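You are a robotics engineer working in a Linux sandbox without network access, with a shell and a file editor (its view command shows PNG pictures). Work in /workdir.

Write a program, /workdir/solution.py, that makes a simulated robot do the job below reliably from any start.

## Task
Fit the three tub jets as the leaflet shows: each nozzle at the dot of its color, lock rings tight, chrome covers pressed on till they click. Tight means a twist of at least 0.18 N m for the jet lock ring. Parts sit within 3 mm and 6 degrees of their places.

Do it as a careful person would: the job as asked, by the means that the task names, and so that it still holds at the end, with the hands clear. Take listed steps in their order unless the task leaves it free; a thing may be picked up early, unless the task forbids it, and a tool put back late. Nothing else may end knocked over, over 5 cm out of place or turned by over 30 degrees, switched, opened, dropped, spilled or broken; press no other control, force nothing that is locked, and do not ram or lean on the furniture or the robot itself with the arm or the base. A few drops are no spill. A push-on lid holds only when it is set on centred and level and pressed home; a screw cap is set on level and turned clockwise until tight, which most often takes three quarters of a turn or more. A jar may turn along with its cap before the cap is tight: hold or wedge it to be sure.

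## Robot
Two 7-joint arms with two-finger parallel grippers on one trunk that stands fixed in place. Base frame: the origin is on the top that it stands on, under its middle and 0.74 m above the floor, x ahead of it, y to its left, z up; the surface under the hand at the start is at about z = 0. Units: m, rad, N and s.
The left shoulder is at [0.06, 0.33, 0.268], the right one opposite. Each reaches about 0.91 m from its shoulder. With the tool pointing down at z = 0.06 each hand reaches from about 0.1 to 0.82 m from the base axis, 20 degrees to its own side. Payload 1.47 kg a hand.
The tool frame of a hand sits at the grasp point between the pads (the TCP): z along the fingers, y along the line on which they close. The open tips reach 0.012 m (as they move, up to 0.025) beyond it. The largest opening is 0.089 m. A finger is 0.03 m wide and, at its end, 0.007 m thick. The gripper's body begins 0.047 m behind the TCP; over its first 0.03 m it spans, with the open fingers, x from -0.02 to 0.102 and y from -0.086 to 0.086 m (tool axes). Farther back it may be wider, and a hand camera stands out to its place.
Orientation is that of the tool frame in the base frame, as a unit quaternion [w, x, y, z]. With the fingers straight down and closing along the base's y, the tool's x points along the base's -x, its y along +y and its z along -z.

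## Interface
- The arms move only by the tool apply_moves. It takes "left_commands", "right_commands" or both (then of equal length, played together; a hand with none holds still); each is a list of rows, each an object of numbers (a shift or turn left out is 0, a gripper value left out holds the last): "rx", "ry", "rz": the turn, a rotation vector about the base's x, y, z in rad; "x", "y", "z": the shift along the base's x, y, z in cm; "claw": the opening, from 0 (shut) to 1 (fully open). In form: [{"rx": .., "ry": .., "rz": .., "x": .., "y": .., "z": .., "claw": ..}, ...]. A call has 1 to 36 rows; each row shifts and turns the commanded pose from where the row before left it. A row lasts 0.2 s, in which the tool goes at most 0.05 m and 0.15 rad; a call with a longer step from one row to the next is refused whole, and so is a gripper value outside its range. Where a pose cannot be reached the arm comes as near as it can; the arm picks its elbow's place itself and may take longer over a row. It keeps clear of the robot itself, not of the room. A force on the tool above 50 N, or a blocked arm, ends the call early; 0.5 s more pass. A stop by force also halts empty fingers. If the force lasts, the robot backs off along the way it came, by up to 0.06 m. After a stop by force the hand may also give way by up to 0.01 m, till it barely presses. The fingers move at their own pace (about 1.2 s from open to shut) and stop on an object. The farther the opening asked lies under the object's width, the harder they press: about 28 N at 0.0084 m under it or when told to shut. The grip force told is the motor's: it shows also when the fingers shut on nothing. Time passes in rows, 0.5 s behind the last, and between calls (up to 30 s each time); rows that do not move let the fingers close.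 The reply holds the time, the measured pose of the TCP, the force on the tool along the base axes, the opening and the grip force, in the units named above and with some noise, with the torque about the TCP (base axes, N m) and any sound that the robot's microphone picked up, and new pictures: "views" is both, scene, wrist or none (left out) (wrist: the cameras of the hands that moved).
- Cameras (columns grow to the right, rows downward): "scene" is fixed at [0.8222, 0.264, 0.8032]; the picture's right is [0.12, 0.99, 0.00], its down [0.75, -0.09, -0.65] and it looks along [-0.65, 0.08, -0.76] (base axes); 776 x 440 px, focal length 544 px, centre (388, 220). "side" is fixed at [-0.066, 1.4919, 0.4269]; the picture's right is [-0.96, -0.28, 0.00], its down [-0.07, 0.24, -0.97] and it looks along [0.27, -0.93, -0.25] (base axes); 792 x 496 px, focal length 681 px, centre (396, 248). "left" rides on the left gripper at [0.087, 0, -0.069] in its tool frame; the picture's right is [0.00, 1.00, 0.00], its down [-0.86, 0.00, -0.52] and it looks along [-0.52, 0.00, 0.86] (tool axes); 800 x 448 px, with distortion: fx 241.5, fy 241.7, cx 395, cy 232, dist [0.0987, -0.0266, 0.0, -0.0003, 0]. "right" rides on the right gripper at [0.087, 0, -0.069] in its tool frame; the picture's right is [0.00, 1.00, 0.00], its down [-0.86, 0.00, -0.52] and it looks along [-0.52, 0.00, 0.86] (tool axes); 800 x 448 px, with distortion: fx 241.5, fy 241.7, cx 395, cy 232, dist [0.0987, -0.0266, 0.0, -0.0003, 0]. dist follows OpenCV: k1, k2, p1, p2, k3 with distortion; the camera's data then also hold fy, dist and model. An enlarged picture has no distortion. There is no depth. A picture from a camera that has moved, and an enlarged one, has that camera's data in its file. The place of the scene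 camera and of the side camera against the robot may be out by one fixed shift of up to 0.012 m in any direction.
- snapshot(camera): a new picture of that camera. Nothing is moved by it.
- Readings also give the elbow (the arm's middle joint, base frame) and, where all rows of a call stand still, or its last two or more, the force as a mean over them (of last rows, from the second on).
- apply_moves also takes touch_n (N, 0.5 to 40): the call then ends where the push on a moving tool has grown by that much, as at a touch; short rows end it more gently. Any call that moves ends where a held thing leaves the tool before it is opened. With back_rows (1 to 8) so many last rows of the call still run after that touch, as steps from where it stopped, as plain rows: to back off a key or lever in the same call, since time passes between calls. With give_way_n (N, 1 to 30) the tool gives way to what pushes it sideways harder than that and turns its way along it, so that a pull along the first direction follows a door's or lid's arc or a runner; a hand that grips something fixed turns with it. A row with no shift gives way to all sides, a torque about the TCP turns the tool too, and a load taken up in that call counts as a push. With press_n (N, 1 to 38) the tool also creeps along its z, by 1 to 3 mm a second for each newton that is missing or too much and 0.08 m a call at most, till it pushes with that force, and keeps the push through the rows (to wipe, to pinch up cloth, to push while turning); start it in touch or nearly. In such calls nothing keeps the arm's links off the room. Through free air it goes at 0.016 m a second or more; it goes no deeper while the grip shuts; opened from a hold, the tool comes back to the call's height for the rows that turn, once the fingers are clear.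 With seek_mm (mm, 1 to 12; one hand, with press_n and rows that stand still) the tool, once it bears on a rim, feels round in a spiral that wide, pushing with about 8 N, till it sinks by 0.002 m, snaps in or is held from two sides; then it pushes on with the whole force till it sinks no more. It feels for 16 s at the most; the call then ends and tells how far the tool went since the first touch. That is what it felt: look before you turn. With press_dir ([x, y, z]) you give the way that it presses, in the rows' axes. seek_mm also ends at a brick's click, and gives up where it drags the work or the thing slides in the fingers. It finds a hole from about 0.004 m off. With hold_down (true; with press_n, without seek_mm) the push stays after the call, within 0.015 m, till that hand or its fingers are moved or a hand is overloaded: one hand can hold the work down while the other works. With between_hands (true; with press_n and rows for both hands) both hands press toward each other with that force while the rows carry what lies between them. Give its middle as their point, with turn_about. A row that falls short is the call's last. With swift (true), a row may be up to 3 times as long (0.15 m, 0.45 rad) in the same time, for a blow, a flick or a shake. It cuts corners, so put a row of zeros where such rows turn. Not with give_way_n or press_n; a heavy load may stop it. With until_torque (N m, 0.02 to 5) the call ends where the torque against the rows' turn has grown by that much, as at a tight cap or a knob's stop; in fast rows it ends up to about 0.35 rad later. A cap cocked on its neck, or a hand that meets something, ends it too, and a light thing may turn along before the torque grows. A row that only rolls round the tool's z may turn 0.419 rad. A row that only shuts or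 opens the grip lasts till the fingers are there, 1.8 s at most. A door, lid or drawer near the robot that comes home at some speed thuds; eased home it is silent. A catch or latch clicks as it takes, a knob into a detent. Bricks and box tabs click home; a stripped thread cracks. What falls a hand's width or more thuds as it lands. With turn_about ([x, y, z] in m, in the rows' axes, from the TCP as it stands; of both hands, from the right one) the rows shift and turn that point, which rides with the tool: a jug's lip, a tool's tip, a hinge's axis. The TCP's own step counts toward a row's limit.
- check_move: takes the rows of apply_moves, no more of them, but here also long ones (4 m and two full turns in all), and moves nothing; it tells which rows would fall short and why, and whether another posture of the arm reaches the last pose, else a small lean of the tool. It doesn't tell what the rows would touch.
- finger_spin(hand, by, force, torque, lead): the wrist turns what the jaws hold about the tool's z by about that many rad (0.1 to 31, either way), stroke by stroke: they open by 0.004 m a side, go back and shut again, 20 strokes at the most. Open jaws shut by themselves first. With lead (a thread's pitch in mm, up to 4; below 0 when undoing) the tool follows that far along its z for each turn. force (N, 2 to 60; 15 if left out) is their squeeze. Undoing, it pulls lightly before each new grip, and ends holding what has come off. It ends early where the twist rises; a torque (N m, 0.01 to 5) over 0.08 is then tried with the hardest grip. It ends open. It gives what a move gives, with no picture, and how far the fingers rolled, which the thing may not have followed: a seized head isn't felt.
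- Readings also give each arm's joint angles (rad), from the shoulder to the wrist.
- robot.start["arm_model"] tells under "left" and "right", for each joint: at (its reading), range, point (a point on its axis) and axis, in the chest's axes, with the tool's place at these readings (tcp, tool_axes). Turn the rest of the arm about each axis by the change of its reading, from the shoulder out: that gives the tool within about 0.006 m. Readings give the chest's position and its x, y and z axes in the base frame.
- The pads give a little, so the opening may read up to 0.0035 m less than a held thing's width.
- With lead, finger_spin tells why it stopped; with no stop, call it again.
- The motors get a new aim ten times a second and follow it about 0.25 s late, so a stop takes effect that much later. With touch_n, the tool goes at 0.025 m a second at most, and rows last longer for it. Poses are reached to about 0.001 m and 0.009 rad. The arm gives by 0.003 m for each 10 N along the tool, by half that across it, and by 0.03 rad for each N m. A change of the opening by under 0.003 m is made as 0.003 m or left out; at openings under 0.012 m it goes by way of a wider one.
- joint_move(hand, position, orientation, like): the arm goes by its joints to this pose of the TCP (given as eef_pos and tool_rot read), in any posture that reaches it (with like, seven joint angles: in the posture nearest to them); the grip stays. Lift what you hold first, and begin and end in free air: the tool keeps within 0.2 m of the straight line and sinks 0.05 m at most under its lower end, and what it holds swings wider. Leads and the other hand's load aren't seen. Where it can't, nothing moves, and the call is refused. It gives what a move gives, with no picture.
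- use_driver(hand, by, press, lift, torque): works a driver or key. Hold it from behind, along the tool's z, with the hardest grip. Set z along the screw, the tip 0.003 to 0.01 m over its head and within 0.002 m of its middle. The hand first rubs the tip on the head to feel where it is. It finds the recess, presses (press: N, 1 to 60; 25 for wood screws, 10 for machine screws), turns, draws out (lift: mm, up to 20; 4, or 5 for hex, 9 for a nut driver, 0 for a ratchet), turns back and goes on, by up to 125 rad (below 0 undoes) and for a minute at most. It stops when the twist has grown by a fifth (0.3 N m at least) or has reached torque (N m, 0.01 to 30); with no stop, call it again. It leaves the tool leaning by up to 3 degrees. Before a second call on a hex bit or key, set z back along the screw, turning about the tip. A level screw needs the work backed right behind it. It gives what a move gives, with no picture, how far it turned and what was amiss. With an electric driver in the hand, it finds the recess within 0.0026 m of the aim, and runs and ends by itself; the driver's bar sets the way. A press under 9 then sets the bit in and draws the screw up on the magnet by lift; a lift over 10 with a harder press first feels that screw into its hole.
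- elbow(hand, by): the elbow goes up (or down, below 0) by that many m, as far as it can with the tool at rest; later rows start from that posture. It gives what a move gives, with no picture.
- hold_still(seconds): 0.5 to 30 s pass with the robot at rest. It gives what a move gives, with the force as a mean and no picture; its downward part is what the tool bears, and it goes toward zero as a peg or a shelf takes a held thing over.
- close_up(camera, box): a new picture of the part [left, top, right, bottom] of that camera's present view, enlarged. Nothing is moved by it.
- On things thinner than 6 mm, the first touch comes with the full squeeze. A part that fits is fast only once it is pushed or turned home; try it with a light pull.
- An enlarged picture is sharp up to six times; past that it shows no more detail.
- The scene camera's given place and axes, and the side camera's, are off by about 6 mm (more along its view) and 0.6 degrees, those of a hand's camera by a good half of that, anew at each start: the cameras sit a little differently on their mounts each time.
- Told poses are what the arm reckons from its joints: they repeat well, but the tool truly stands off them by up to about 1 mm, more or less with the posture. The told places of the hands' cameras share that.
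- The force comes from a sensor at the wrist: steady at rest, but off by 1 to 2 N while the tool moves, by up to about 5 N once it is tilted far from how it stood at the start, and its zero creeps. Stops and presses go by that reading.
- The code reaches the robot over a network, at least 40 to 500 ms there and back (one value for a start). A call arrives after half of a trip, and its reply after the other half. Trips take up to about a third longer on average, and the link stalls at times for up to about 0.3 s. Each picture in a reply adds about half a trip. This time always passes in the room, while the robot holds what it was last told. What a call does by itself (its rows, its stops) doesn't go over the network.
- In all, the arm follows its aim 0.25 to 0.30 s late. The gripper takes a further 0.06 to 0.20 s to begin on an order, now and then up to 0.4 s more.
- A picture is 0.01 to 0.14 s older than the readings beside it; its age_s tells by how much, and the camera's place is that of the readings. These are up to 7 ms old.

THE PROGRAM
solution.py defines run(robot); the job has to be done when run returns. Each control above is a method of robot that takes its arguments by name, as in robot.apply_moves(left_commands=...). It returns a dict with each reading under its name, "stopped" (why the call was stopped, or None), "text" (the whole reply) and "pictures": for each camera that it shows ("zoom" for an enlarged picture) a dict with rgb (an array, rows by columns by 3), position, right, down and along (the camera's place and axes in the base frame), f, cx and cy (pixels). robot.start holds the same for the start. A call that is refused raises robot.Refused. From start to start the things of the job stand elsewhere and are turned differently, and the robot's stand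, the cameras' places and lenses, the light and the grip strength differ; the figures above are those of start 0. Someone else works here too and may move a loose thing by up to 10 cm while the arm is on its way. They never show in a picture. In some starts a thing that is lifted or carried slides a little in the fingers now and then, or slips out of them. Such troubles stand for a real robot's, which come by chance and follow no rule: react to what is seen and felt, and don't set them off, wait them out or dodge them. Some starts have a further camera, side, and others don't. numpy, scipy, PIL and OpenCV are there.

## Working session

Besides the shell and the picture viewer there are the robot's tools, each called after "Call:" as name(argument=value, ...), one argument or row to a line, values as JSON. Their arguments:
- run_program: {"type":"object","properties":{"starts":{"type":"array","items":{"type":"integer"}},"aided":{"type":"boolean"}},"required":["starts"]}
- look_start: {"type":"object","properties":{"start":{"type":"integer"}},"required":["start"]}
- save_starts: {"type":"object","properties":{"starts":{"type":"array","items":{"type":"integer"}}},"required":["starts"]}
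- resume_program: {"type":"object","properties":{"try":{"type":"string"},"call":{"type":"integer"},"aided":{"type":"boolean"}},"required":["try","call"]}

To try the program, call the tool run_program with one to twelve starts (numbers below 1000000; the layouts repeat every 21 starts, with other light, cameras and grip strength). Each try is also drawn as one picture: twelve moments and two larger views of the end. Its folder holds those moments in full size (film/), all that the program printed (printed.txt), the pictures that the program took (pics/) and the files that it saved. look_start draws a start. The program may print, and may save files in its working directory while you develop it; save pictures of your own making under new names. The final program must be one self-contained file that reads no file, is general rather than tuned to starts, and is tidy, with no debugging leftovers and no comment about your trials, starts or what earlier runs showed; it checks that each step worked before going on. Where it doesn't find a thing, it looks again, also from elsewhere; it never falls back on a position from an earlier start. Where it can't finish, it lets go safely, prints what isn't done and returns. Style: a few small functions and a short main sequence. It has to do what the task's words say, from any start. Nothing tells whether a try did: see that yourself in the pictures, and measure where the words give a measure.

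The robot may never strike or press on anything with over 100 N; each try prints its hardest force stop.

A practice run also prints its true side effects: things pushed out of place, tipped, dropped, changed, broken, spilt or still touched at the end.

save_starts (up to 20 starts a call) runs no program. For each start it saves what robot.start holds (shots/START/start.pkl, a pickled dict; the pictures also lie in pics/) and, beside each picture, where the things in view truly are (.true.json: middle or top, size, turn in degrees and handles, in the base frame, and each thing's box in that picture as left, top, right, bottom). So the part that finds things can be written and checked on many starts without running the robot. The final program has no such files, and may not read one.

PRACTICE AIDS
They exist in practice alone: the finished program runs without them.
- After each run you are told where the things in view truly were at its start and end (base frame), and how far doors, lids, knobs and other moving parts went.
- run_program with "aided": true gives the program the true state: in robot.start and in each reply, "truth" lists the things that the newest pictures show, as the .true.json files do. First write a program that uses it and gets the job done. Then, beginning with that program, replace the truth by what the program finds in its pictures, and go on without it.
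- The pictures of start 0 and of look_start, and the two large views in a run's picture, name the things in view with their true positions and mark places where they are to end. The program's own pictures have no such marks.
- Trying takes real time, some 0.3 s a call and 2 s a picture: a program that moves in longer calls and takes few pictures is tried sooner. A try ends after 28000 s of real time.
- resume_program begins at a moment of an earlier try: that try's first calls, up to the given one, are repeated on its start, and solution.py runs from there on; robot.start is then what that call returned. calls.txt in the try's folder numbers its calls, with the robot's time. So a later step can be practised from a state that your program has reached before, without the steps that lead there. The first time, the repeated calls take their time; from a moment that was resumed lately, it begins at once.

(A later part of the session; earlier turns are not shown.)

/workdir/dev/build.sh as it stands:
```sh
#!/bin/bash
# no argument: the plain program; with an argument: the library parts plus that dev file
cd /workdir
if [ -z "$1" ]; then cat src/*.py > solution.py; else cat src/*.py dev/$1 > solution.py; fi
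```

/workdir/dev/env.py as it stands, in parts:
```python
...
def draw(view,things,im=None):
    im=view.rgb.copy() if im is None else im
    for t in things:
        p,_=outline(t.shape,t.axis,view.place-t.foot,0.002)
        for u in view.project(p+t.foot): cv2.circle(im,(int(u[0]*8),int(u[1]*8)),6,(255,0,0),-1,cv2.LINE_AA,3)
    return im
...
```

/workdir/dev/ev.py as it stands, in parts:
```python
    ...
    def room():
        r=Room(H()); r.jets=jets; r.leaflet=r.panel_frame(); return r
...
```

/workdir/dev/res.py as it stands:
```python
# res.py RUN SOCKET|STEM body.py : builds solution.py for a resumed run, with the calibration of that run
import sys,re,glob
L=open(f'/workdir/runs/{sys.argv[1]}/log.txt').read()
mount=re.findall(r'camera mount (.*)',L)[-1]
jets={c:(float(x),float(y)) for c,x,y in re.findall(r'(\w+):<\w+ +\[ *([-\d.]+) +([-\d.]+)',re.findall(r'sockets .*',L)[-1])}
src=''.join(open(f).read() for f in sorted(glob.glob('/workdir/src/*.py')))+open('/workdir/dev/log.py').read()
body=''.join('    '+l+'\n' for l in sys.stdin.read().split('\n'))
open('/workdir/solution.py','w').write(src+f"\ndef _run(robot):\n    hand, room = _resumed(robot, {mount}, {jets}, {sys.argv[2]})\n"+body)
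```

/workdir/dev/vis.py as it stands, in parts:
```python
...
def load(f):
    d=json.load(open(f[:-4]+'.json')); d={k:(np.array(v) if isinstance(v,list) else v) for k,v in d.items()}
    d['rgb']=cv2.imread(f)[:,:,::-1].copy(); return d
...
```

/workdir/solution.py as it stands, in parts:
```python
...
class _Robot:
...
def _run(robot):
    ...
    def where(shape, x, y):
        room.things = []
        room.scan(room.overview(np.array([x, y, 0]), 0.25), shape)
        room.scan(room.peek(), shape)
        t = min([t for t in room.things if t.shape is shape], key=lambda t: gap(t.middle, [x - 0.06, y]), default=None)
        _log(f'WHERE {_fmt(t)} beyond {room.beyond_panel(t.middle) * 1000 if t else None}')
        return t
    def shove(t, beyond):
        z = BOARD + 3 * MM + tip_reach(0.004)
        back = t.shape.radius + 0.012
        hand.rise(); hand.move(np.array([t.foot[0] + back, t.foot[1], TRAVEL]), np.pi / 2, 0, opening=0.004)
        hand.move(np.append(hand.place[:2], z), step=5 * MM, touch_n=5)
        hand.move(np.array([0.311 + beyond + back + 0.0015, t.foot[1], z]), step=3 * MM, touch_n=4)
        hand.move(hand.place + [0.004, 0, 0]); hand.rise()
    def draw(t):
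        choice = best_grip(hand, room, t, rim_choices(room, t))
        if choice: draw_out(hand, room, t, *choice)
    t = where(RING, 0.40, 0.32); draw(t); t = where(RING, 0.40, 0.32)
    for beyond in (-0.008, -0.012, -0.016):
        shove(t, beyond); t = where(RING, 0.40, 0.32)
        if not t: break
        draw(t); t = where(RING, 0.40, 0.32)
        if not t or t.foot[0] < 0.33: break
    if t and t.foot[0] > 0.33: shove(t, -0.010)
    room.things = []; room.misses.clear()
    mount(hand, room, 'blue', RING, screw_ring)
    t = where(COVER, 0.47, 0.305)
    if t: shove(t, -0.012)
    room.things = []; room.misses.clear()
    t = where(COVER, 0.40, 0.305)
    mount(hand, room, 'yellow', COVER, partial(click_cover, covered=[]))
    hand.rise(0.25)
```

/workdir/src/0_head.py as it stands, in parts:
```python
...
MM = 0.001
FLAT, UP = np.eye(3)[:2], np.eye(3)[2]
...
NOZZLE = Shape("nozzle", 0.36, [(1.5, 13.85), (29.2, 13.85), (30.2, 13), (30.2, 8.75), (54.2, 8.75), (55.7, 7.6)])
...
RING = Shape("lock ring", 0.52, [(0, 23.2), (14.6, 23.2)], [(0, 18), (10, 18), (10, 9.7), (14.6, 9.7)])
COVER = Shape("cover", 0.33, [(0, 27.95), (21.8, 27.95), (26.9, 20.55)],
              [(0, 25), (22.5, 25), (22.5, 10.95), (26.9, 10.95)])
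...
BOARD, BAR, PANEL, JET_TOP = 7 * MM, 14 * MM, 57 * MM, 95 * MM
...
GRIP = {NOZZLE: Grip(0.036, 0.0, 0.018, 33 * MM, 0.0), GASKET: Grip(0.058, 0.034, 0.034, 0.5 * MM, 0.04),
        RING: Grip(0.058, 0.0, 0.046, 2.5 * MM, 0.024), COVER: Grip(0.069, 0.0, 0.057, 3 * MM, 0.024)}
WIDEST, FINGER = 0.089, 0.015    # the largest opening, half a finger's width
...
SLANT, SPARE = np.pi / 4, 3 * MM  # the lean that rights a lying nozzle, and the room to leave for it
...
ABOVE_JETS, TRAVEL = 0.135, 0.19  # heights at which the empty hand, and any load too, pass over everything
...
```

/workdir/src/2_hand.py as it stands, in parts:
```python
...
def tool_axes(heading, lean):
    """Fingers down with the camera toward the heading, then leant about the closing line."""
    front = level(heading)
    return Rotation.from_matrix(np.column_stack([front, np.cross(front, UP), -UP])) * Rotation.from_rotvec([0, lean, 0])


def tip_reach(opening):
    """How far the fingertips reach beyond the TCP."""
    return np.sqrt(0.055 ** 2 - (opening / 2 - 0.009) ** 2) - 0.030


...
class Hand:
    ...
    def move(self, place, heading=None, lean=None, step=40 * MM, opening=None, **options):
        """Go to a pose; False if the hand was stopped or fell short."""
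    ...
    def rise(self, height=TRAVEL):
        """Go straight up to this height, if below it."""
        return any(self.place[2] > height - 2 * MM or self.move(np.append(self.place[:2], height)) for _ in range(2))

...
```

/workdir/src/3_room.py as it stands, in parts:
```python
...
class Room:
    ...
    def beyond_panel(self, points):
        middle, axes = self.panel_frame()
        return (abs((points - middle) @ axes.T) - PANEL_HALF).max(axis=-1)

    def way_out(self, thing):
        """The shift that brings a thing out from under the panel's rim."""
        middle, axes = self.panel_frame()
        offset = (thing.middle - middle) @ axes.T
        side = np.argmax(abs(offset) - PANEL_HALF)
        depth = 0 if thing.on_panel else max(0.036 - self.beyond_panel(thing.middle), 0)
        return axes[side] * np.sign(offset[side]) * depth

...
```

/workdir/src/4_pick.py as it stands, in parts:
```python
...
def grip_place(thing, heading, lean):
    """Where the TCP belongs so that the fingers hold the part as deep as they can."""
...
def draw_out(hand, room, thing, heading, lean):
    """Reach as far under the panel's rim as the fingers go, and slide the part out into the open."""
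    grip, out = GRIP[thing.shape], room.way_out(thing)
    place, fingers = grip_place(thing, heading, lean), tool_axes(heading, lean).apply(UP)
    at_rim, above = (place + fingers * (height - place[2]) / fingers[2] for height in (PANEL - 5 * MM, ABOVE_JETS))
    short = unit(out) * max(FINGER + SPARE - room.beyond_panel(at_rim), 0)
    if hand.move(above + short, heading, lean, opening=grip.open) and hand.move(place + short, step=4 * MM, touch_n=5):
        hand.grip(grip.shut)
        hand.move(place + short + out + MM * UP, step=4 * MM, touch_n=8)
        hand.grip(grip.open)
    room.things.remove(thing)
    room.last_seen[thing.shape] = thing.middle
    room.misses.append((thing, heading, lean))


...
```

```bash
cd /workdir && grep -E "apply [45] " runs/046_start95/log.txt | cut -c1-150 | sed -n 1,14p; python3 - <<'E'
p='/workdir/dev/rim.txt'
s=open(p).read()
s=s.replace("z = BOARD + 3 * MM + tip_reach(0.004)","z = BOARD + 5 * MM + tip_reach(0.004)").replace("step=3 * MM, touch_n=4)","step=2 * MM, touch_n=15)")
s=s.replace("t.foot[0] + back, t.foot[1], TRAVEL","t.foot[0] + back + (0.008 if t.shape is COVER else 0), t.foot[1], TRAVEL")
open(p,'w').write(s)
E
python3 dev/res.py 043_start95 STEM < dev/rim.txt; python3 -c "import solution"
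```

```text
  8 [ 838.0]   apply 5 p=[326.8 320.5  36.3] w=0.0576 ff=0.0 F=[0.2, 0.3, -0.3] Tz=0.0  
 19 [ 862.6] apply 5 p=[382.9 320.6  39. ] w=0.0032 ff=0.0 F=[-0.1, 0.4, 0.9] Tz=-0.03 row 33: touch 
 20 [ 864.6] apply 4 p=[371.6 321.   39. ] w=0.0036 ff=0.4 F=[-1.3, -0.2, 4.0] Tz=-0.01 row 6: touch 
 34 [ 892.4] apply 5 p=[373.8 320.1  39. ] w=0.0032 ff=0.0 F=[0.1, 0.3, -0.1] Tz=-0.03 row 33: touch 
 35 [ 894.5] apply 4 p=[362.6 320.5  39. ] w=0.0032 ff=0.1 F=[-0.2, 0.0, 3.4] Tz=-0.02 row 6: touch 
 45 [ 913.4]   apply 5 p=[334.7 319.6  37. ] w=0.0576 ff=0.1 F=[0.3, 0.3, -0.3] Tz=-0.01  
 56 [ 937.4] apply 5 p=[383.9 320.   38.8] w=0.004 ff=0.0 F=[0.0, 0.3, 1.2] Tz=-0.02 row 33: touch 
 57 [ 939.2] apply 4 p=[375.7 320.3  39.1] w=0.004 ff=0.0 F=[0.1, 0.4, -0.1] Tz=-0.03 row 5: touch 
 71 [ 967.1] apply 5 p=[375.6 319.8  38.9] w=0.004 ff=0.0 F=[-0.1, 0.5, 0.9] Tz=-0.03 row 33: touch 
 72 [ 969.2] apply 4 p=[362.6 320.2  38.7] w=0.0043 ff=0.4 F=[-1.2, 0.0, 3.6] Tz=-0.02 row 7: touch 
 83 [ 988.6]     apply 5 p=[330.6 320.9  77.6] w=0.058 ff=0.2 F=[0.1, 0.2, -0.2] Tz=-0.03  
 86 [ 993.8]     apply 5 p=[329.8 321.5  32. ] w=0.058 ff=0.1 F=[0.1, 0.4, -0.3] Tz=-0.03  
103 [1023.3]   apply 4 p=[253.2 450.  108. ] w=0.0236 ff=0.4 F=[0.0, 0.2, 0.1] Tz=-0.02 row 9: touch 
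108 [1031.5]   apply 5 p=[253.1 449.4  96.7] w=0.0576 ff=0.0 F=[0.1, 0.3, -0.3] Tz=-0.03  
```

```bash
cd /workdir && sed -i 's/z = BOARD + 5 \* MM/z = BOARD + 9 * MM/; s/back + 0.0015/back - 0.001/' dev/rim.txt && python3 dev/res.py 043_start95 STEM < dev/rim.txt; python3 -c "import solution"
```

```text
(no output)
```

Call:
resume_program(
  try="043_start95",
  call=356,
)

```text
start 95: the program ran to its end; ended at 1361 s after 240 calls; force stops 0; side effects: none; picture: runs/047_start95/film.png
truly, at the start (base frame, m): blue jet nozzle middle [0.296, 0.672, 0.035], turned -23.0 degrees; jet gasket middle [0.213, 0.135, 0.017], turned -90.0 degrees; yellow jet nozzle middle [0.189, 0.574, 0.035], turned -44.0 degrees; jet gasket middle [0.258, 0.05, 0.017], turned -90.0 degrees; grey jet nozzle middle [0.267, 0.553, 0.035], turned -107.0 degrees; jet gasket middle [0.303, 0.135, 0.017], turned -90.0 degrees; jet lock ring middle [0.403, 0.6, 0.015], turned -90.0 degrees; chrome jet cover middle [0.428, 0.305, 0.021], turned -72.0 degrees; jet lock ring middle [0.386, 0.494, 0.015], turned 78.0 degrees; chrome jet cover middle [0.386, 0.219, 0.021], turned 160.0 degrees; jet lock ring middle [0.364, 0.4, 0.015], turned -175.0 degrees; chrome jet cover middle [0.428, 0.032, 0.021], turned 96.0 degrees; jet panel middle [0.253, 0.35, 0.039], turned -90.0 degrees; tub jets board middle [0.328, 0.35, 0.007], turned -90.0 degrees; tub jets leaflet middle [0.6, 0.35, 0.133], turned -90.0 degrees; teal pajama top middle [0.31, -0.228, 0.022], its own corners (two of the hem, then the upper outer ends) [[0.333, -0.279, 0.003], [0.304, -0.224, 0.002], [0.372, -0.196, 0.001], [0.195, -0.272, 0.002]], the middle of its top edge [0.275, -0.183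, 0.002], 22% lying open
truly, at the end (base frame, m): blue jet nozzle middle [0.232, 0.456, 0.067], turned -17.0 degrees; jet gasket middle [0.203, 0.258, 0.059], turned -75.0 degrees; yellow jet nozzle middle [0.217, 0.357, 0.067], turned -61.0 degrees; jet gasket middle [0.232, 0.457, 0.06], turned -9.0 degrees; grey jet nozzle middle [0.203, 0.258, 0.067], turned -152.0 degrees; jet gasket middle [0.217, 0.357, 0.059], turned -47.0 degrees; jet lock ring middle [0.217, 0.357, 0.069], turned -96.0 degrees; chrome jet cover middle [0.217, 0.357, 0.071], turned -9.0 degrees; jet lock ring middle [0.202, 0.258, 0.069], turned 60.0 degrees; chrome jet cover middle [0.386, 0.219, 0.021], turned 160.0 degrees; jet lock ring middle [0.261, 0.324, 0.015], turned 171.0 degrees; chrome jet cover middle [0.428, 0.032, 0.021], turned 96.0 degrees; jet panel middle [0.217, 0.357, 0.039], turned -98.0 degrees; tub jets board middle [0.328, 0.35, 0.007], turned -90.0 degrees; teal pajama top middle [0.31, -0.228, 0.022], its own corners (two of the hem, then the upper outer ends) [[0.333, -0.279, 0.003], [0.304, -0.224, 0.002], [0.372, -0.196, 0.001], [0.195, -0.272, 0.002]], the middle of its top edge [0.275, -0.183, 0.002], 22% lying open; tub jets leaflet middle [0.6, 0.35, 0.133], turned -90.0 degrees
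```

```bash
cd /workdir && grep -E "WHERE|draw_out <|apply (15|8| )|MOVE|mount|take|check|CRASH|sockets" runs/047_start95/log.txt | cut -c1-160 | head -70; grep -n "picture #" runs/047_start95/log.txt | head -20 | cut -c1-50 | tr '\n' ';'
```

```text
  5 [ 829.5] WHERE <lock ring  [320.2 319.9   8.3] ax=[0. 0. 1.] s=0.75> beyond 9.271625534504759
  6 [ 829.5] draw_out <lock ring  [320.2 319.9   8.3] ax=[0. 0. 1.] s=0.75> -0.0050 -0.3000
 10 [ 841.4]   apply  p=[326.9 320.3  37.9] w=0.0475 ff=27.6 F=[-0.1, 0.1, 0.0] Tz=-0.02  
 11 [ 843.8]   apply 8 p=[353.6 320.   38.2] w=0.0475 ff=26.8 F=[0.2, 0.3, -0.3] Tz=0.0  
 17 [ 851.2] WHERE <lock ring  [346.2 320.    7.3] ax=[0. 0. 1.] s=0.77> beyond 35.29323569712921
 21 [ 869.2] apply 15 p=[337.4 320.1  40. ] w=0.0029 ff=0.0 F=[0.4, 0.2, -0.6] Tz=-0.03  
 27 [ 878.2] WHERE <lock ring  [305.6 321.9   8.5] ax=[0. 0. 1.] s=0.72> beyond -5.340536356820872
 28 [ 878.2] draw_out <lock ring  [305.6 321.9   8.5] ax=[0. 0. 1.] s=0.72> -0.0050 -0.3000
 32 [ 890.6]   apply  p=[324.5 321.   38.8] w=0.046 ff=27.1 F=[0.1, 0.3, 0.2] Tz=0.0  
 33 [ 893.9]   apply 8 p=[365.9 321.7  38.8] w=0.046 ff=27.1 F=[0.2, 0.2, 0.0] Tz=-0.01  
 39 [ 901.0] WHERE <lock ring  [346.  321.9   7.6] ax=[0. 0. 1.] s=0.78> beyond 35.08275784374536
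 43 [ 919.5] apply 15 p=[334.6 321.9  40.2] w=0.0036 ff=0.0 F=[0.4, 0.4, -0.1] Tz=-0.02  
 49 [ 928.4] WHERE <lock ring  [302.7 321.6   8.4] ax=[0. 0. 1.] s=0.68> beyond -8.268143691272032
 50 [ 928.4] draw_out <lock ring  [302.7 321.6   8.4] ax=[0. 0. 1.] s=0.68> -0.0050 -0.3000
 53 [ 939.6]   apply  p=[323.8 321.1  38.3] w=0.046 ff=27.5 F=[0.2, 0.4, 0.0] Tz=-0.01  
 54 [ 943.0]   apply 8 p=[367.9 321.6  39.5] w=0.046 ff=27.7 F=[0.0, 0.3, -0.2] Tz=-0.01  
 60 [ 950.6] WHERE <lock ring  [345.9 321.9   7.5] ax=[0. 0. 1.] s=0.76> beyond 34.91839428348081
 64 [ 969.2] apply 15 p=[328.6 321.9  40.1] w=0.0048 ff=0.1 F=[0.1, 0.2, -0.4] Tz=-0.03  
 70 [ 978.1] WHERE <lock ring  [296.6 322.4   9.1] ax=[0. 0. 1.] s=0.63> beyond -14.383148422510178
 71 [ 978.1] draw_out <lock ring  [296.6 322.4   9.1] ax=[0. 0. 1.] s=0.63> -0.0050 -0.3000
 75 [ 990.4]   apply  p=[326.3 322.4  39.4] w=0.034 ff=28.2 F=[2.5, -0.9, 1.5] Tz=0.02  
 76 [ 991.7]   apply 8 p=[330.9 322.4  41.3] w=0.0 ff=21.9 F=[6.5, -0.5, 0.6] Tz=0.0 row 2: touch 
 83 [1001.0] WHERE None beyond None
 83 [1001.0] mount blue lock ring
181 [1239.9] mount -> False
186 [1246.2] WHERE <cover  [428.1 305.3   6.7] ax=[0. 0. 1.] s=0.55> beyond 117.23187454919417
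190 [1266.5] apply 15 p=[404.5 304.9  40.1] w=0.0036 ff=0.0 F=[0.1, 0.7, -0.2] Tz=-0.03  
191 [1274.3] apply 15 p=[339.7 304.2  42.2] w=0.0036 ff=0.0 F=[5.6, -1.7, 0.5] Tz=0.03  
192 [1275.6] apply 15 p=[339.2 304.8  41.2] w=0.0036 ff=0.0 F=[6.6, -2.5, 1.2] Tz=0.06  
200 [1286.8] WHERE <cover  [300.8 300.6   6.6] ax=[0. 0. 1.] s=0.46> beyond -10.005566262897975
200 [1286.8] mount yellow cover
204 [1290.3]   draw_out <cover  [300.8 300.6   6.6] ax=[0. 0. 1.] s=0.46> -0.0050 -0.3000
207 [1301.6]     apply  p=[322.9 300.4  34.9] w=0.0548 ff=27.1 F=[0.3, 0.6, 0.1] Tz=0.01  
208 [1305.0]     apply 8 p=[369.4 299.6  36. ] w=0.0548 ff=26.9 F=[0.5, 0.5, -0.5] Tz=0.0  
213 [1310.2]   take <cover  [349.2 299.7   6.8] ax=[0. 0. 1.] s=0.58> 0.0000 0
219 [1325.9]     apply  p=[347.7 300.7  31.4] w=0.0552 ff=27.5 F=[0.4, 0.4, -0.2] Tz=-0.02  
221 [1328.6]   take -> <cover  [347.8 300.2   6.3] ax=[0. 0. 1.] s=0.59>
237 [1358.3]   MOVE [218.  356.7 135. ] -> False
238 [1359.6] mount -> True
2:  3 [ 827.1] picture #1;4:  5 [ 829.5] picture #2;14: 15 [ 848.8] picture #3;16: 17 [ 851.2] picture #4;21: 25 [ 875.7] picture #5;23: 27 [ 878.2] picture #6;33: 37 [ 898.6] picture #7;35: 39 [ 901.0] picture #8;40: 47 [ 926.0] picture #9;42: 49 [ 928.4] picture #10;51: 58 [ 948.1] picture #11;53: 60 [ 950.6] picture #12;58: 68 [ 975.7] picture #13;60: 70 [ 978.1] picture #14;70: 81 [ 998.6] picture #15;72: 83 [1001.0] picture #16;76: 86 [1004.9]   picture #17;78: 88 [1007.0]   picture #18;80: 90 [1009.6]   picture #19;82: 92 [1012.6]   picture #20;
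```

```bash
cd /workdir && python3 - <<'E'
import json,glob
for f in sorted(glob.glob('/workdir/shots/*/pics/000_scene.true.json'))[:4]:
    for t in json.load(open(f))['things']:
        if 'panel' in t['name']: print(t)
E
awk '$1>=71 && $1<=77' runs/047_start95/log.txt | cut -c1-170
```

```text
{'name': 'jet panel', 'centre': [0.253, 0.35, 0.039], 'size': [0.32, 0.11, 0.063], 'yaw': -90.0, 'tilt': 0, 'foot_top_z': [0.007, 0.07], 'box': [300, 201, 476, 361]}
{'name': 'jet panel', 'centre': [0.253, 0.35, 0.039], 'size': [0.32, 0.11, 0.063], 'yaw': -90.0, 'tilt': 0, 'foot_top_z': [0.007, 0.07], 'box': [330, 168, 451, 291]}
{'name': 'jet panel', 'centre': [0.253, 0.35, 0.039], 'size': [0.32, 0.11, 0.063], 'yaw': -90.0, 'tilt': 0, 'foot_top_z': [0.007, 0.07], 'box': [336, 177, 445, 333]}
 71 [ 978.1] best_grip  -> (-0.0050, -0.3000)
 71 [ 978.1] draw_out <lock ring  [296.6 322.4   9.1] ax=[0. 0. 1.] s=0.63> -0.0050 -0.3000
 73 [ 987.1]   apply 5 p=[326.2 321.3  38.7] w=0.0583 ff=0.0 F=[0.4, 0.3, -0.3] Tz=-0.01  
 74 [ 988.3]   apply 5 p=[325.1 322.2  38.7] w=0.0583 ff=0.1 F=[0.1, 0.1, -0.3] Tz=-0.02  
 75 [ 990.4]   apply  p=[326.3 322.4  39.4] w=0.034 ff=28.2 F=[2.5, -0.9, 1.5] Tz=0.02  
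 76 [ 991.7]   apply 8 p=[330.9 322.4  41.3] w=0.0 ff=21.9 F=[6.5, -0.5, 0.6] Tz=0.0 row 2: touch 
 77 [ 993.9] draw_out -> None
```

```bash
cd /workdir && python3 - <<'E'
p='src/4_pick.py'
s=open(p).read()
s=s.replace('''    grip, out = GRIP[thing.shape], room.way_out(thing)
    place, fingers = grip_place(thing, heading, lean), tool_axes(heading, lean).apply(UP)
''','''    grip, out, fingers = GRIP[thing.shape], room.way_out(thing), tool_axes(heading, lean).apply(UP)
    place = grip_place(thing, heading, lean) - max(thing.bottom - BOARD, 0) * UP
''').replace('max(FINGER + SPARE - room.beyond_panel(at_rim), 0)','max(FINGER - room.beyond_panel(at_rim), 0)')
open(p,'w').write(s)
s=open('dev/rim.txt').read()
head=s[:s.index('t = where(RING, 0.40, 0.32); draw')]
open('dev/rim2.txt','w').write(head+'''t = where(RING, 0.40, 0.32); draw(t); t = where(RING, 0.40, 0.32)
for beyond in (-0.004, -0.013, -0.016):
    shove(t, beyond); t = where(RING, 0.40, 0.32)
    if not t: break
    draw(t); t = where(RING, 0.40, 0.32)
    if not t or t.foot[0] < 0.33: break
if t and t.foot[0] > 0.33: shove(t, -0.014)
room.things = []; room.misses.clear()
mount(hand, room, 'blue', RING, screw_ring)
hand.rise(0.25)
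''')
open('dev/rim3.txt','w').write(head+'''def shove_y(t, beyond):
    z = BOARD + 5 * MM + tip_reach(0.004)
    back = t.shape.radius + 0.012
    hand.rise(); hand.move(np.array([t.foot[0], t.foot[1] + back + 0.008, TRAVEL]), 0, 0, opening=0.004)
    hand.move(np.append(hand.place[:2], z), step=5 * MM, touch_n=5)
    hand.move(np.array([t.foot[0], 0.512 + beyond + back + 0.002, z]), step=2 * MM, touch_n=4)
    hand.move(hand.place + [0, 0.01, 0]); hand.rise()
t = where(NOZZLE, 0.32, 0.55)
shove_y(t, 0.016); t = where(NOZZLE, 0.32, 0.55); draw(t); t = where(NOZZLE, 0.32, 0.55)
shove_y(t, 0.013); room.things = []; room.misses.clear()
mount(hand, room, 'grey', NOZZLE, seat_nozzle)
hand.rise(0.25)
''')
E
grep -m2 -E "mount [a-z]" runs/043_start95/log.txt | cut -c1-80; python3 dev/res.py 043_start95 STEM < dev/rim2.txt; python3 -c "import solution"
```

```text
 47 [ 103.4] mount grey nozzle
 72 [ 153.5] mount yellow nozzle
```

Call:
resume_program(
  try="043_start95",
  call=356,
)

```text
start 95: the program ran to its end; ended at 1303 s after 185 calls; force stops 0; side effects: none; picture: runs/048_start95/film.png
truly, at the start (base frame, m): blue jet nozzle middle [0.296, 0.672, 0.035], turned -23.0 degrees; jet gasket middle [0.213, 0.135, 0.017], turned -90.0 degrees; yellow jet nozzle middle [0.189, 0.574, 0.035], turned -44.0 degrees; jet gasket middle [0.258, 0.05, 0.017], turned -90.0 degrees; grey jet nozzle middle [0.267, 0.553, 0.035], turned -107.0 degrees; jet gasket middle [0.303, 0.135, 0.017], turned -90.0 degrees; jet lock ring middle [0.403, 0.6, 0.015], turned -90.0 degrees; chrome jet cover middle [0.428, 0.305, 0.021], turned -72.0 degrees; jet lock ring middle [0.386, 0.494, 0.015], turned 78.0 degrees; chrome jet cover middle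 [0.386, 0.219, 0.021], turned 160.0 degrees; jet lock ring middle [0.364, 0.4, 0.015], turned -175.0 degrees; chrome jet cover middle [0.428, 0.032, 0.021], turned 96.0 degrees; jet panel middle [0.253, 0.35, 0.039], turned -90.0 degrees; tub jets board middle [0.328, 0.35, 0.007], turned -90.0 degrees; tub jets leaflet middle [0.6, 0.35, 0.133], turned -90.0 degrees; teal pajama top middle [0.31, -0.228, 0.022], its own corners (two of the hem, then the upper outer ends) [[0.333, -0.279, 0.003], [0.304, -0.224, 0.002], [0.372, -0.196, 0.001], [0.195, -0.272, 0.002]], the middle of its top edge [0.275, -0.183, 0.002], 22% lying open
truly, at the end (base frame, m): blue jet nozzle middle [0.252, 0.45, 0.067], turned -8.0 degrees; jet gasket middle [0.253, 0.25, 0.059], turned -67.0 degrees; yellow jet nozzle middle [0.253, 0.35, 0.067], turned -52.0 degrees; jet gasket middle [0.253, 0.451, 0.059], turned -1.0 degrees; grey jet nozzle middle [0.253, 0.25, 0.067], turned -144.0 degrees; jet gasket middle [0.253, 0.351, 0.059], turned -39.0 degrees; jet lock ring middle [0.252, 0.35, 0.069], turned -88.0 degrees; chrome jet cover middle [0.428, 0.305, 0.021], turned -72.0 degrees; jet lock ring middle [0.252, 0.25, 0.069], turned 68.0 degrees; chrome jet cover middle [0.386, 0.219, 0.021], turned 160.0 degrees; jet lock ring middle [0.252, 0.45, 0.069], turned -144.0 degrees; chrome jet cover middle [0.428, 0.032, 0.021], turned 96.0 degrees; jet panel middle [0.252, 0.35, 0.039], turned -90.0 degrees; tub jets board middle [0.328, 0.35, 0.007], turned -90.0 degrees; teal pajama top middle [0.31, -0.228, 0.022], its own corners (two of the hem, then the upper outer ends) [[0.333, -0.279, 0.003], [0.304, -0.224, 0.002], [0.372, -0.196, 0.001], [0.195, -0.272, 0.002]], the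 middle of its top edge [0.275, -0.183, 0.002], 22% lying open; tub jets leaflet middle [0.6, 0.35, 0.133], turned -90.0 degrees
```

```bash
cd /workdir && grep -E "WHERE|draw_out <|apply  |touch|MOVE|mount|take|check|CRASH|sockets" runs/048_start95/log.txt | cut -c1-150 | head -40; python3 dev/res.py 043_start95 SOCKET < dev/rim3.txt; python3 -c "import solution"
```

```text
  5 [ 829.6] WHERE <lock ring  [320.2 320.2   8.2] ax=[0. 0. 1.] s=0.76> beyond 9.279348221196756
  6 [ 829.6] draw_out <lock ring  [320.2 320.2   8.2] ax=[0. 0. 1.] s=0.76> -0.0050 -0.3000
  9 [ 840.0]   apply  p=[327.3 319.8  36.6] w=0.0475 ff=27.6 F=[0.2, 0.3, -0.1] Tz=-0.01  
 16 [ 849.8] WHERE <lock ring  [345.6 319.9   7.3] ax=[0. 0. 1.] s=0.76> beyond 34.63833236014321
 26 [ 876.0] WHERE <lock ring  [308.5 322.3   8.3] ax=[0. 0. 1.] s=0.73> beyond -2.490134915283923
 27 [ 876.0] draw_out <lock ring  [308.5 322.3   8.3] ax=[0. 0. 1.] s=0.73> -0.0050 -0.3000
 30 [ 886.6]   apply  p=[320.4 322.2  36.1] w=0.046 ff=27.7 F=[0.3, 0.5, 0.0] Tz=0.0  
 37 [ 897.0] WHERE <lock ring  [347.5 321.8   7.3] ax=[0. 0. 1.] s=0.76> beyond 36.52917154413187
 47 [ 924.4] WHERE <lock ring  [299.3 322.    9. ] ax=[0. 0. 1.] s=0.62> beyond -11.705757471047482
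 48 [ 924.4] draw_out <lock ring  [299.3 322.    9. ] ax=[0. 0. 1.] s=0.62> -0.0050 -0.3000
 51 [ 935.6]   apply  p=[320.1 321.5  36.1] w=0.046 ff=27.1 F=[0.2, 0.3, 0.1] Tz=-0.01  
 58 [ 946.6] WHERE <lock ring  [346.3 322.2   7.3] ax=[0. 0. 1.] s=0.77> beyond 35.33639405781009
 68 [ 974.3] WHERE <lock ring  [298.5 323.    9.1] ax=[0. 0. 1.] s=0.59> beyond -12.511736204025084
 69 [ 974.3] draw_out <lock ring  [298.5 323.    9.1] ax=[0. 0. 1.] s=0.59> -0.0050 -0.3000
 72 [ 984.9]   apply  p=[320.3 323.1  35.7] w=0.046 ff=27.1 F=[0.4, 0.5, 0.1] Tz=-0.01  
 79 [ 995.9] WHERE <lock ring  [346.9 322.5   7.3] ax=[0. 0. 1.] s=0.77> beyond 35.91344912458281
 85 [1017.6] mount blue lock ring
137 [1137.8]   draw_out <lock ring  [298.1 322.9   9. ] ax=[0. 0. 1.] s=0.60> -0.0050 -0.3000
140 [1149.0]     apply  p=[320.7 322.9  35.7] w=0.046 ff=27.6 F=[0.2, 0.4, -0.1] Tz=-0.02  
150 [1162.2]   take <lock ring  [346.6 323.6   8.6] ax=[0. 0. 1.] s=0.79> 0.0000 0
156 [1177.7]     apply  p=[345.9 323.3  31.7] w=0.046 ff=27.8 F=[0.3, 0.4, -0.2] Tz=-0.03  
158 [1180.4]   take -> <lock ring  [345.9 323.4   6.9] ax=[0. 0. 1.] s=0.71>
164 [1191.4]     apply 3 p=[253.2 449.9  93.9] w=0.046 ff=27.2 F=[-1.1, 0.1, -0.2] Tz=-0.03 row 17: touch 
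172 [1205.2]   apply 4 p=[253.8 449.5 108.3] w=0.0236 ff=0.2 F=[0.5, 0.4, -0.3] Tz=-0.03 row 9: touch 
183 [1301.1]   apply 4 p=[252.9 449.3 102.2] w=0.0236 ff=0.1 F=[0.1, 0.4, 0.2] Tz=-0.03 row 12: touch 
183 [1301.1] mount -> True
```

Call:
resume_program(
  try="043_start95",
  call=47,
)

```text
start 95: the program ran to its end; ended at 264 s after 74 calls; force stops 0; side effects: none; picture: runs/049_start95/film.png
truly, at the start (base frame, m): blue jet nozzle middle [0.296, 0.672, 0.035], turned -23.0 degrees; jet gasket middle [0.213, 0.135, 0.017], turned -90.0 degrees; yellow jet nozzle middle [0.189, 0.574, 0.035], turned -44.0 degrees; jet gasket middle [0.258, 0.05, 0.017], turned -90.0 degrees; grey jet nozzle middle [0.267, 0.553, 0.035], turned -107.0 degrees; jet gasket middle [0.303, 0.135, 0.017], turned -90.0 degrees; jet lock ring middle [0.403, 0.6, 0.015], turned -90.0 degrees; chrome jet cover middle [0.428, 0.305, 0.021], turned -72.0 degrees; jet lock ring middle [0.386, 0.494, 0.015], turned 78.0 degrees; chrome jet cover middle [0.386, 0.219, 0.021], turned 160.0 degrees; jet lock ring middle [0.364, 0.4, 0.015], turned -175.0 degrees; chrome jet cover middle [0.428, 0.032, 0.021], turned 96.0 degrees; jet panel middle [0.253, 0.35, 0.039], turned -90.0 degrees; tub jets board middle [0.328, 0.35, 0.007], turned -90.0 degrees; tub jets leaflet middle [0.6, 0.35, 0.133], turned -90.0 degrees; teal pajama top middle [0.31, -0.228, 0.022], its own corners (two of the hem, then the upper outer ends) [[0.333, -0.279, 0.003], [0.304, -0.224, 0.002], [0.372, -0.196, 0.001], [0.195, -0.272, 0.002]], the middle of its top edge [0.275, -0.183, 0.002], 22% lying open
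truly, at the end (base frame, m): blue jet nozzle middle [0.296, 0.672, 0.035], turned -23.0 degrees; jet gasket middle [0.213, 0.135, 0.017], turned -90.0 degrees; yellow jet nozzle middle [0.189, 0.574, 0.035], turned -44.0 degrees; jet gasket middle [0.258, 0.05, 0.017], turned -90.0 degrees; grey jet nozzle middle [0.254, 0.25, 0.067], turned -167.0 degrees; jet gasket middle [0.303, 0.135, 0.017], turned -90.0 degrees; jet lock ring middle [0.403, 0.6, 0.015], turned -90.0 degrees; chrome jet cover middle [0.428, 0.305, 0.021], turned -72.0 degrees; jet lock ring middle [0.386, 0.494, 0.015], turned 78.0 degrees; chrome jet cover middle [0.386, 0.219, 0.021], turned 160.0 degrees; jet lock ring middle [0.364, 0.4, 0.015], turned -175.0 degrees; chrome jet cover middle [0.428, 0.032, 0.021], turned 96.0 degrees; jet panel middle [0.253, 0.35, 0.039], turned -90.0 degrees; tub jets board middle [0.328, 0.35, 0.007], turned -90.0 degrees; teal pajama top middle [0.31, -0.228, 0.022], its own corners (two of the hem, then the upper outer ends) [[0.333, -0.279, 0.003], [0.304, -0.224, 0.002], [0.372, -0.196, 0.001], [0.195, -0.272, 0.002]], the middle of its top edge [0.275, -0.183, 0.002], 22% lying open; tub jets leaflet middle [0.6, 0.35, 0.133], turned -90.0 degrees
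```

```bash
cd /workdir && grep -E "WHERE|draw_out <|apply  |touch|MOVE|mount|take|check|CRASH|sockets" runs/049_start95/log.txt | cut -c1-160 | head -30; ls runs/042_start89 runs/042_start89/pics 2>/dev/null | head; python3 - <<'E'
# where the calls of 042_start89 (no log) differ from the usual pattern: time steps per call
L=[l.split() for l in open('/workdir/runs/042_start89/calls.txt')]
t0=0; out=[]
for n,t,_,k,*r in L:
    t=float(t); c={'apply_moves':'','close_up':'P','check_move':'\n%s CHECK'%n,'finger_spin':'SPIN'}[k]
    out.append(c if c in('P',) or 'CHECK' in c else f'{c}{t-t0:.1f}'); t0=t
print(' '.join(out))
E
```

```text
  5 [ 112.0] WHERE <nozzle grey [266.6 553.    6.9] ax=[0. 0. 1.] s=0.53> beyond 41.140039308468076
 16 [ 140.3] WHERE <nozzle grey [267.4 522.1   8.4] ax=[0. 0. 1.] s=0.51> beyond 10.23017307945287
 17 [ 140.3] draw_out <nozzle grey [267.4 522.1   8.4] ax=[0. 0. 1.] s=0.51> 1.5658 -0.3000
 20 [ 151.7]   apply  p=[267.1 531.8  68.2] w=0.0175 ff=27.8 F=[0.3, 0.4, 0.0] Tz=-0.01  
 27 [ 164.7] WHERE <nozzle grey [268.1 547.6   7. ] ax=[0. 0. 1.] s=0.54> beyond 35.696276678479386
 32 [ 182.7] apply 4 p=[269.2 553.8  39.1] w=0.0048 ff=0.1 F=[0.3, 0.9, 0.9] Tz=0.0 row 16: touch 
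 34 [ 185.8] mount grey nozzle
 39 [ 192.0]   draw_out <nozzle grey [268.  522.2  10.5] ax=[0. 0. 1.] s=0.55> 1.5658 -0.3000
 42 [ 203.3]     apply  p=[268.1 532.4  68.3] w=0.0175 ff=27.1 F=[0.1, 0.3, -0.3] Tz=0.0  
 50 [ 215.6]   take <nozzle grey [268.1 546.9   8. ] ax=[0. 0. 1.] s=0.54> 1.3963 0
 56 [ 231.8]     apply  p=[268.8 547.2  65.4] w=0.0175 ff=28.2 F=[0.3, 0.3, 0.1] Tz=0.0  
 58 [ 234.3]   take -> <nozzle grey [268.1 546.7   7.7] ax=[0. 0. 1.] s=0.63>
 64 [ 247.7]     apply 3 p=[253.6 249.8  97.4] w=0.0175 ff=27.8 F=[0.0, 0.5, 0.2] Tz=0.0 row 28: touch 
 72 [ 262.1]   apply 4 p=[252.9 249.7 119.4] w=0.0 ff=20.2 F=[0.2, 0.5, 0.1] Tz=0.0 row 13: touch 
 72 [ 262.1] mount -> True
runs/042_start89:
calls.txt
film.png
printed.txt
solution.py
4.7 5.7 P 2.3 P 3.7 P 1.8 P 3.6 P 3.7 P 1.8 P 3.7 P 1.9 P 3.3 P 4.1 P 4.4 P 7.0 P 5.8 P 3.4 P 4.0 P 4.3 P 3.7 P 5.7 P 4.1 P 3.9 P 
44 CHECK 1.5 4.0 P 1.6 3.8 1.7 1.3 1.2 1.2 3.7 P P 1.7 4.6 2.6 1.7 2.6 1.9 1.3 1.3 1.7 1.2 1.3 3.4 1.4 3.1 P 
72 CHECK 1.5 4.0 P 1.5 3.9 1.6 1.4 1.2 1.5 2.8 P P 1.7 4.5 2.7 1.7 2.6 1.9 1.3 1.2 1.7 1.2 1.3 3.4 1.4 3.0 P 
100 CHECK 1.5 4.0 P 1.5 3.9 1.6 1.3 1.4 1.4 2.7 P P 1.7 6.5 2.7 2.0 1.3 1.2 1.9 1.2 1.3 3.3 1.4 4.5 P 
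126 CHECK 2.2 5.9 P 1.5 3.2 1.6 1.3 1.4 2.1 1.2 P 1.6 2.7 1.0 P 1.5 2.4 2.7 1.9 1.4 1.3 1.7 1.3 1.2 2.7 1.5 1.1 1.2 1.2 3.9 1.5 1.1 3.4 1.2 4.0 1.6 2.1 P 
165 CHECK 1.8 5.8 P 1.5 3.2 1.9 1.3 1.4 2.8 1.2 P 1.7 3.2 1.0 P 1.4 3.6 2.7 1.8 1.5 1.3 1.6 1.3 1.3 2.3 1.2 1.1 1.3 1.2 3.0 1.5 1.0 3.5 1.3 4.0 1.4 1.7 3.4 1.2 2.5 1.5 1.4 1.4 1.5 3.4 1.3 2.4 1.4 1.3 1.7 1.4 3.4 1.3 4.1 1.5 1.0 3.5 1.2 4.4 1.6 1.3 3.2 P 
229 CHECK 2.2 5.9 P 1.5 3.2 2.2 1.4 2.3 4.3 1.3 P 1.7 2.7 1.0 P 1.5 2.5 2.6 2.4 1.4 1.3 1.4 1.3 1.2 2.8 1.4 1.1 1.3 1.2 3.9 1.5 1.0 3.5 1.2 3.9 1.6 2.2 P 
268 CHECK 1.4 5.7 1.3 P 1.9 2.0 P 
276 CHECK 1.9 5.6 P 1.5 3.4 2.2 1.3 1.5 1.3 3.6 P P 2.4 4.5 2.6 1.9 2.2 1.3 1.6 1.2 1.3 2.5 1.3 1.6 1.2 1.3 2.4 SPIN75.8 1.5 1.8 4.7 1.2 3.3 1.7 3.6 P 
313 CHECK 1.5 5.6 P 1.4 3.5 2.2 1.2 1.4 1.3 3.2 P P 1.7 4.3 2.7 1.9 1.3 1.2 1.7 1.2 1.3 2.6 1.3 2.1 1.2 1.3 2.6 SPIN76.3 1.5 1.7 5.3 1.2 3.3 1.6 2.8 P 2.4 P 2.7 P 3.2 P 2.2 P 
358 CHECK 1.4 5.7 P 1.5 3.4 2.2 1.2 1.5 1.2 2.9 P P 1.8 4.3 2.7 1.8 1.5 1.3 1.6 1.3 1.3 2.6 1.2 1.7 1.2 1.2 2.5 SPIN76.8 1.5 1.8 5.9 1.2 3.2 1.6 3.7 P 
395 CHECK 1.5 5.2 P 1.6 4.0 2.2 1.2 1.5 1.2 2.2 P P 1.7 5.0 2.7 1.8 1.5 1.3 1.6 1.3 1.2 3.3 2.6 1.3 1.2 1.5 2.8 P 
424 CHECK 2.2 5.3 P 1.5 4.0 2.2 1.4 2.2 1.3 3.6 P P 1.7 3.9 2.6 1.9 1.4 1.3 1.8 1.3 1.2 3.3 3.4 1.3 1.3 1.4 2.4 P 2.8 P 3.6 P 
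457 CHECK 1.4 5.3 P 1.5 4.0 2.0 1.3 1.4 1.3 4.0 P P 1.8 5.0 2.6 1.9 1.5 1.2 1.9 1.3 1.2 3.3 3.5 1.2 1.6
```

```bash
cd /workdir && awk 'length>120' src/*.py; cp -r src dev/src049; dev/build.sh && cp solution.py dev/solution_final.py && dev/build.sh log.py && python3 -c "import solution"
```

```text
(no output)
```

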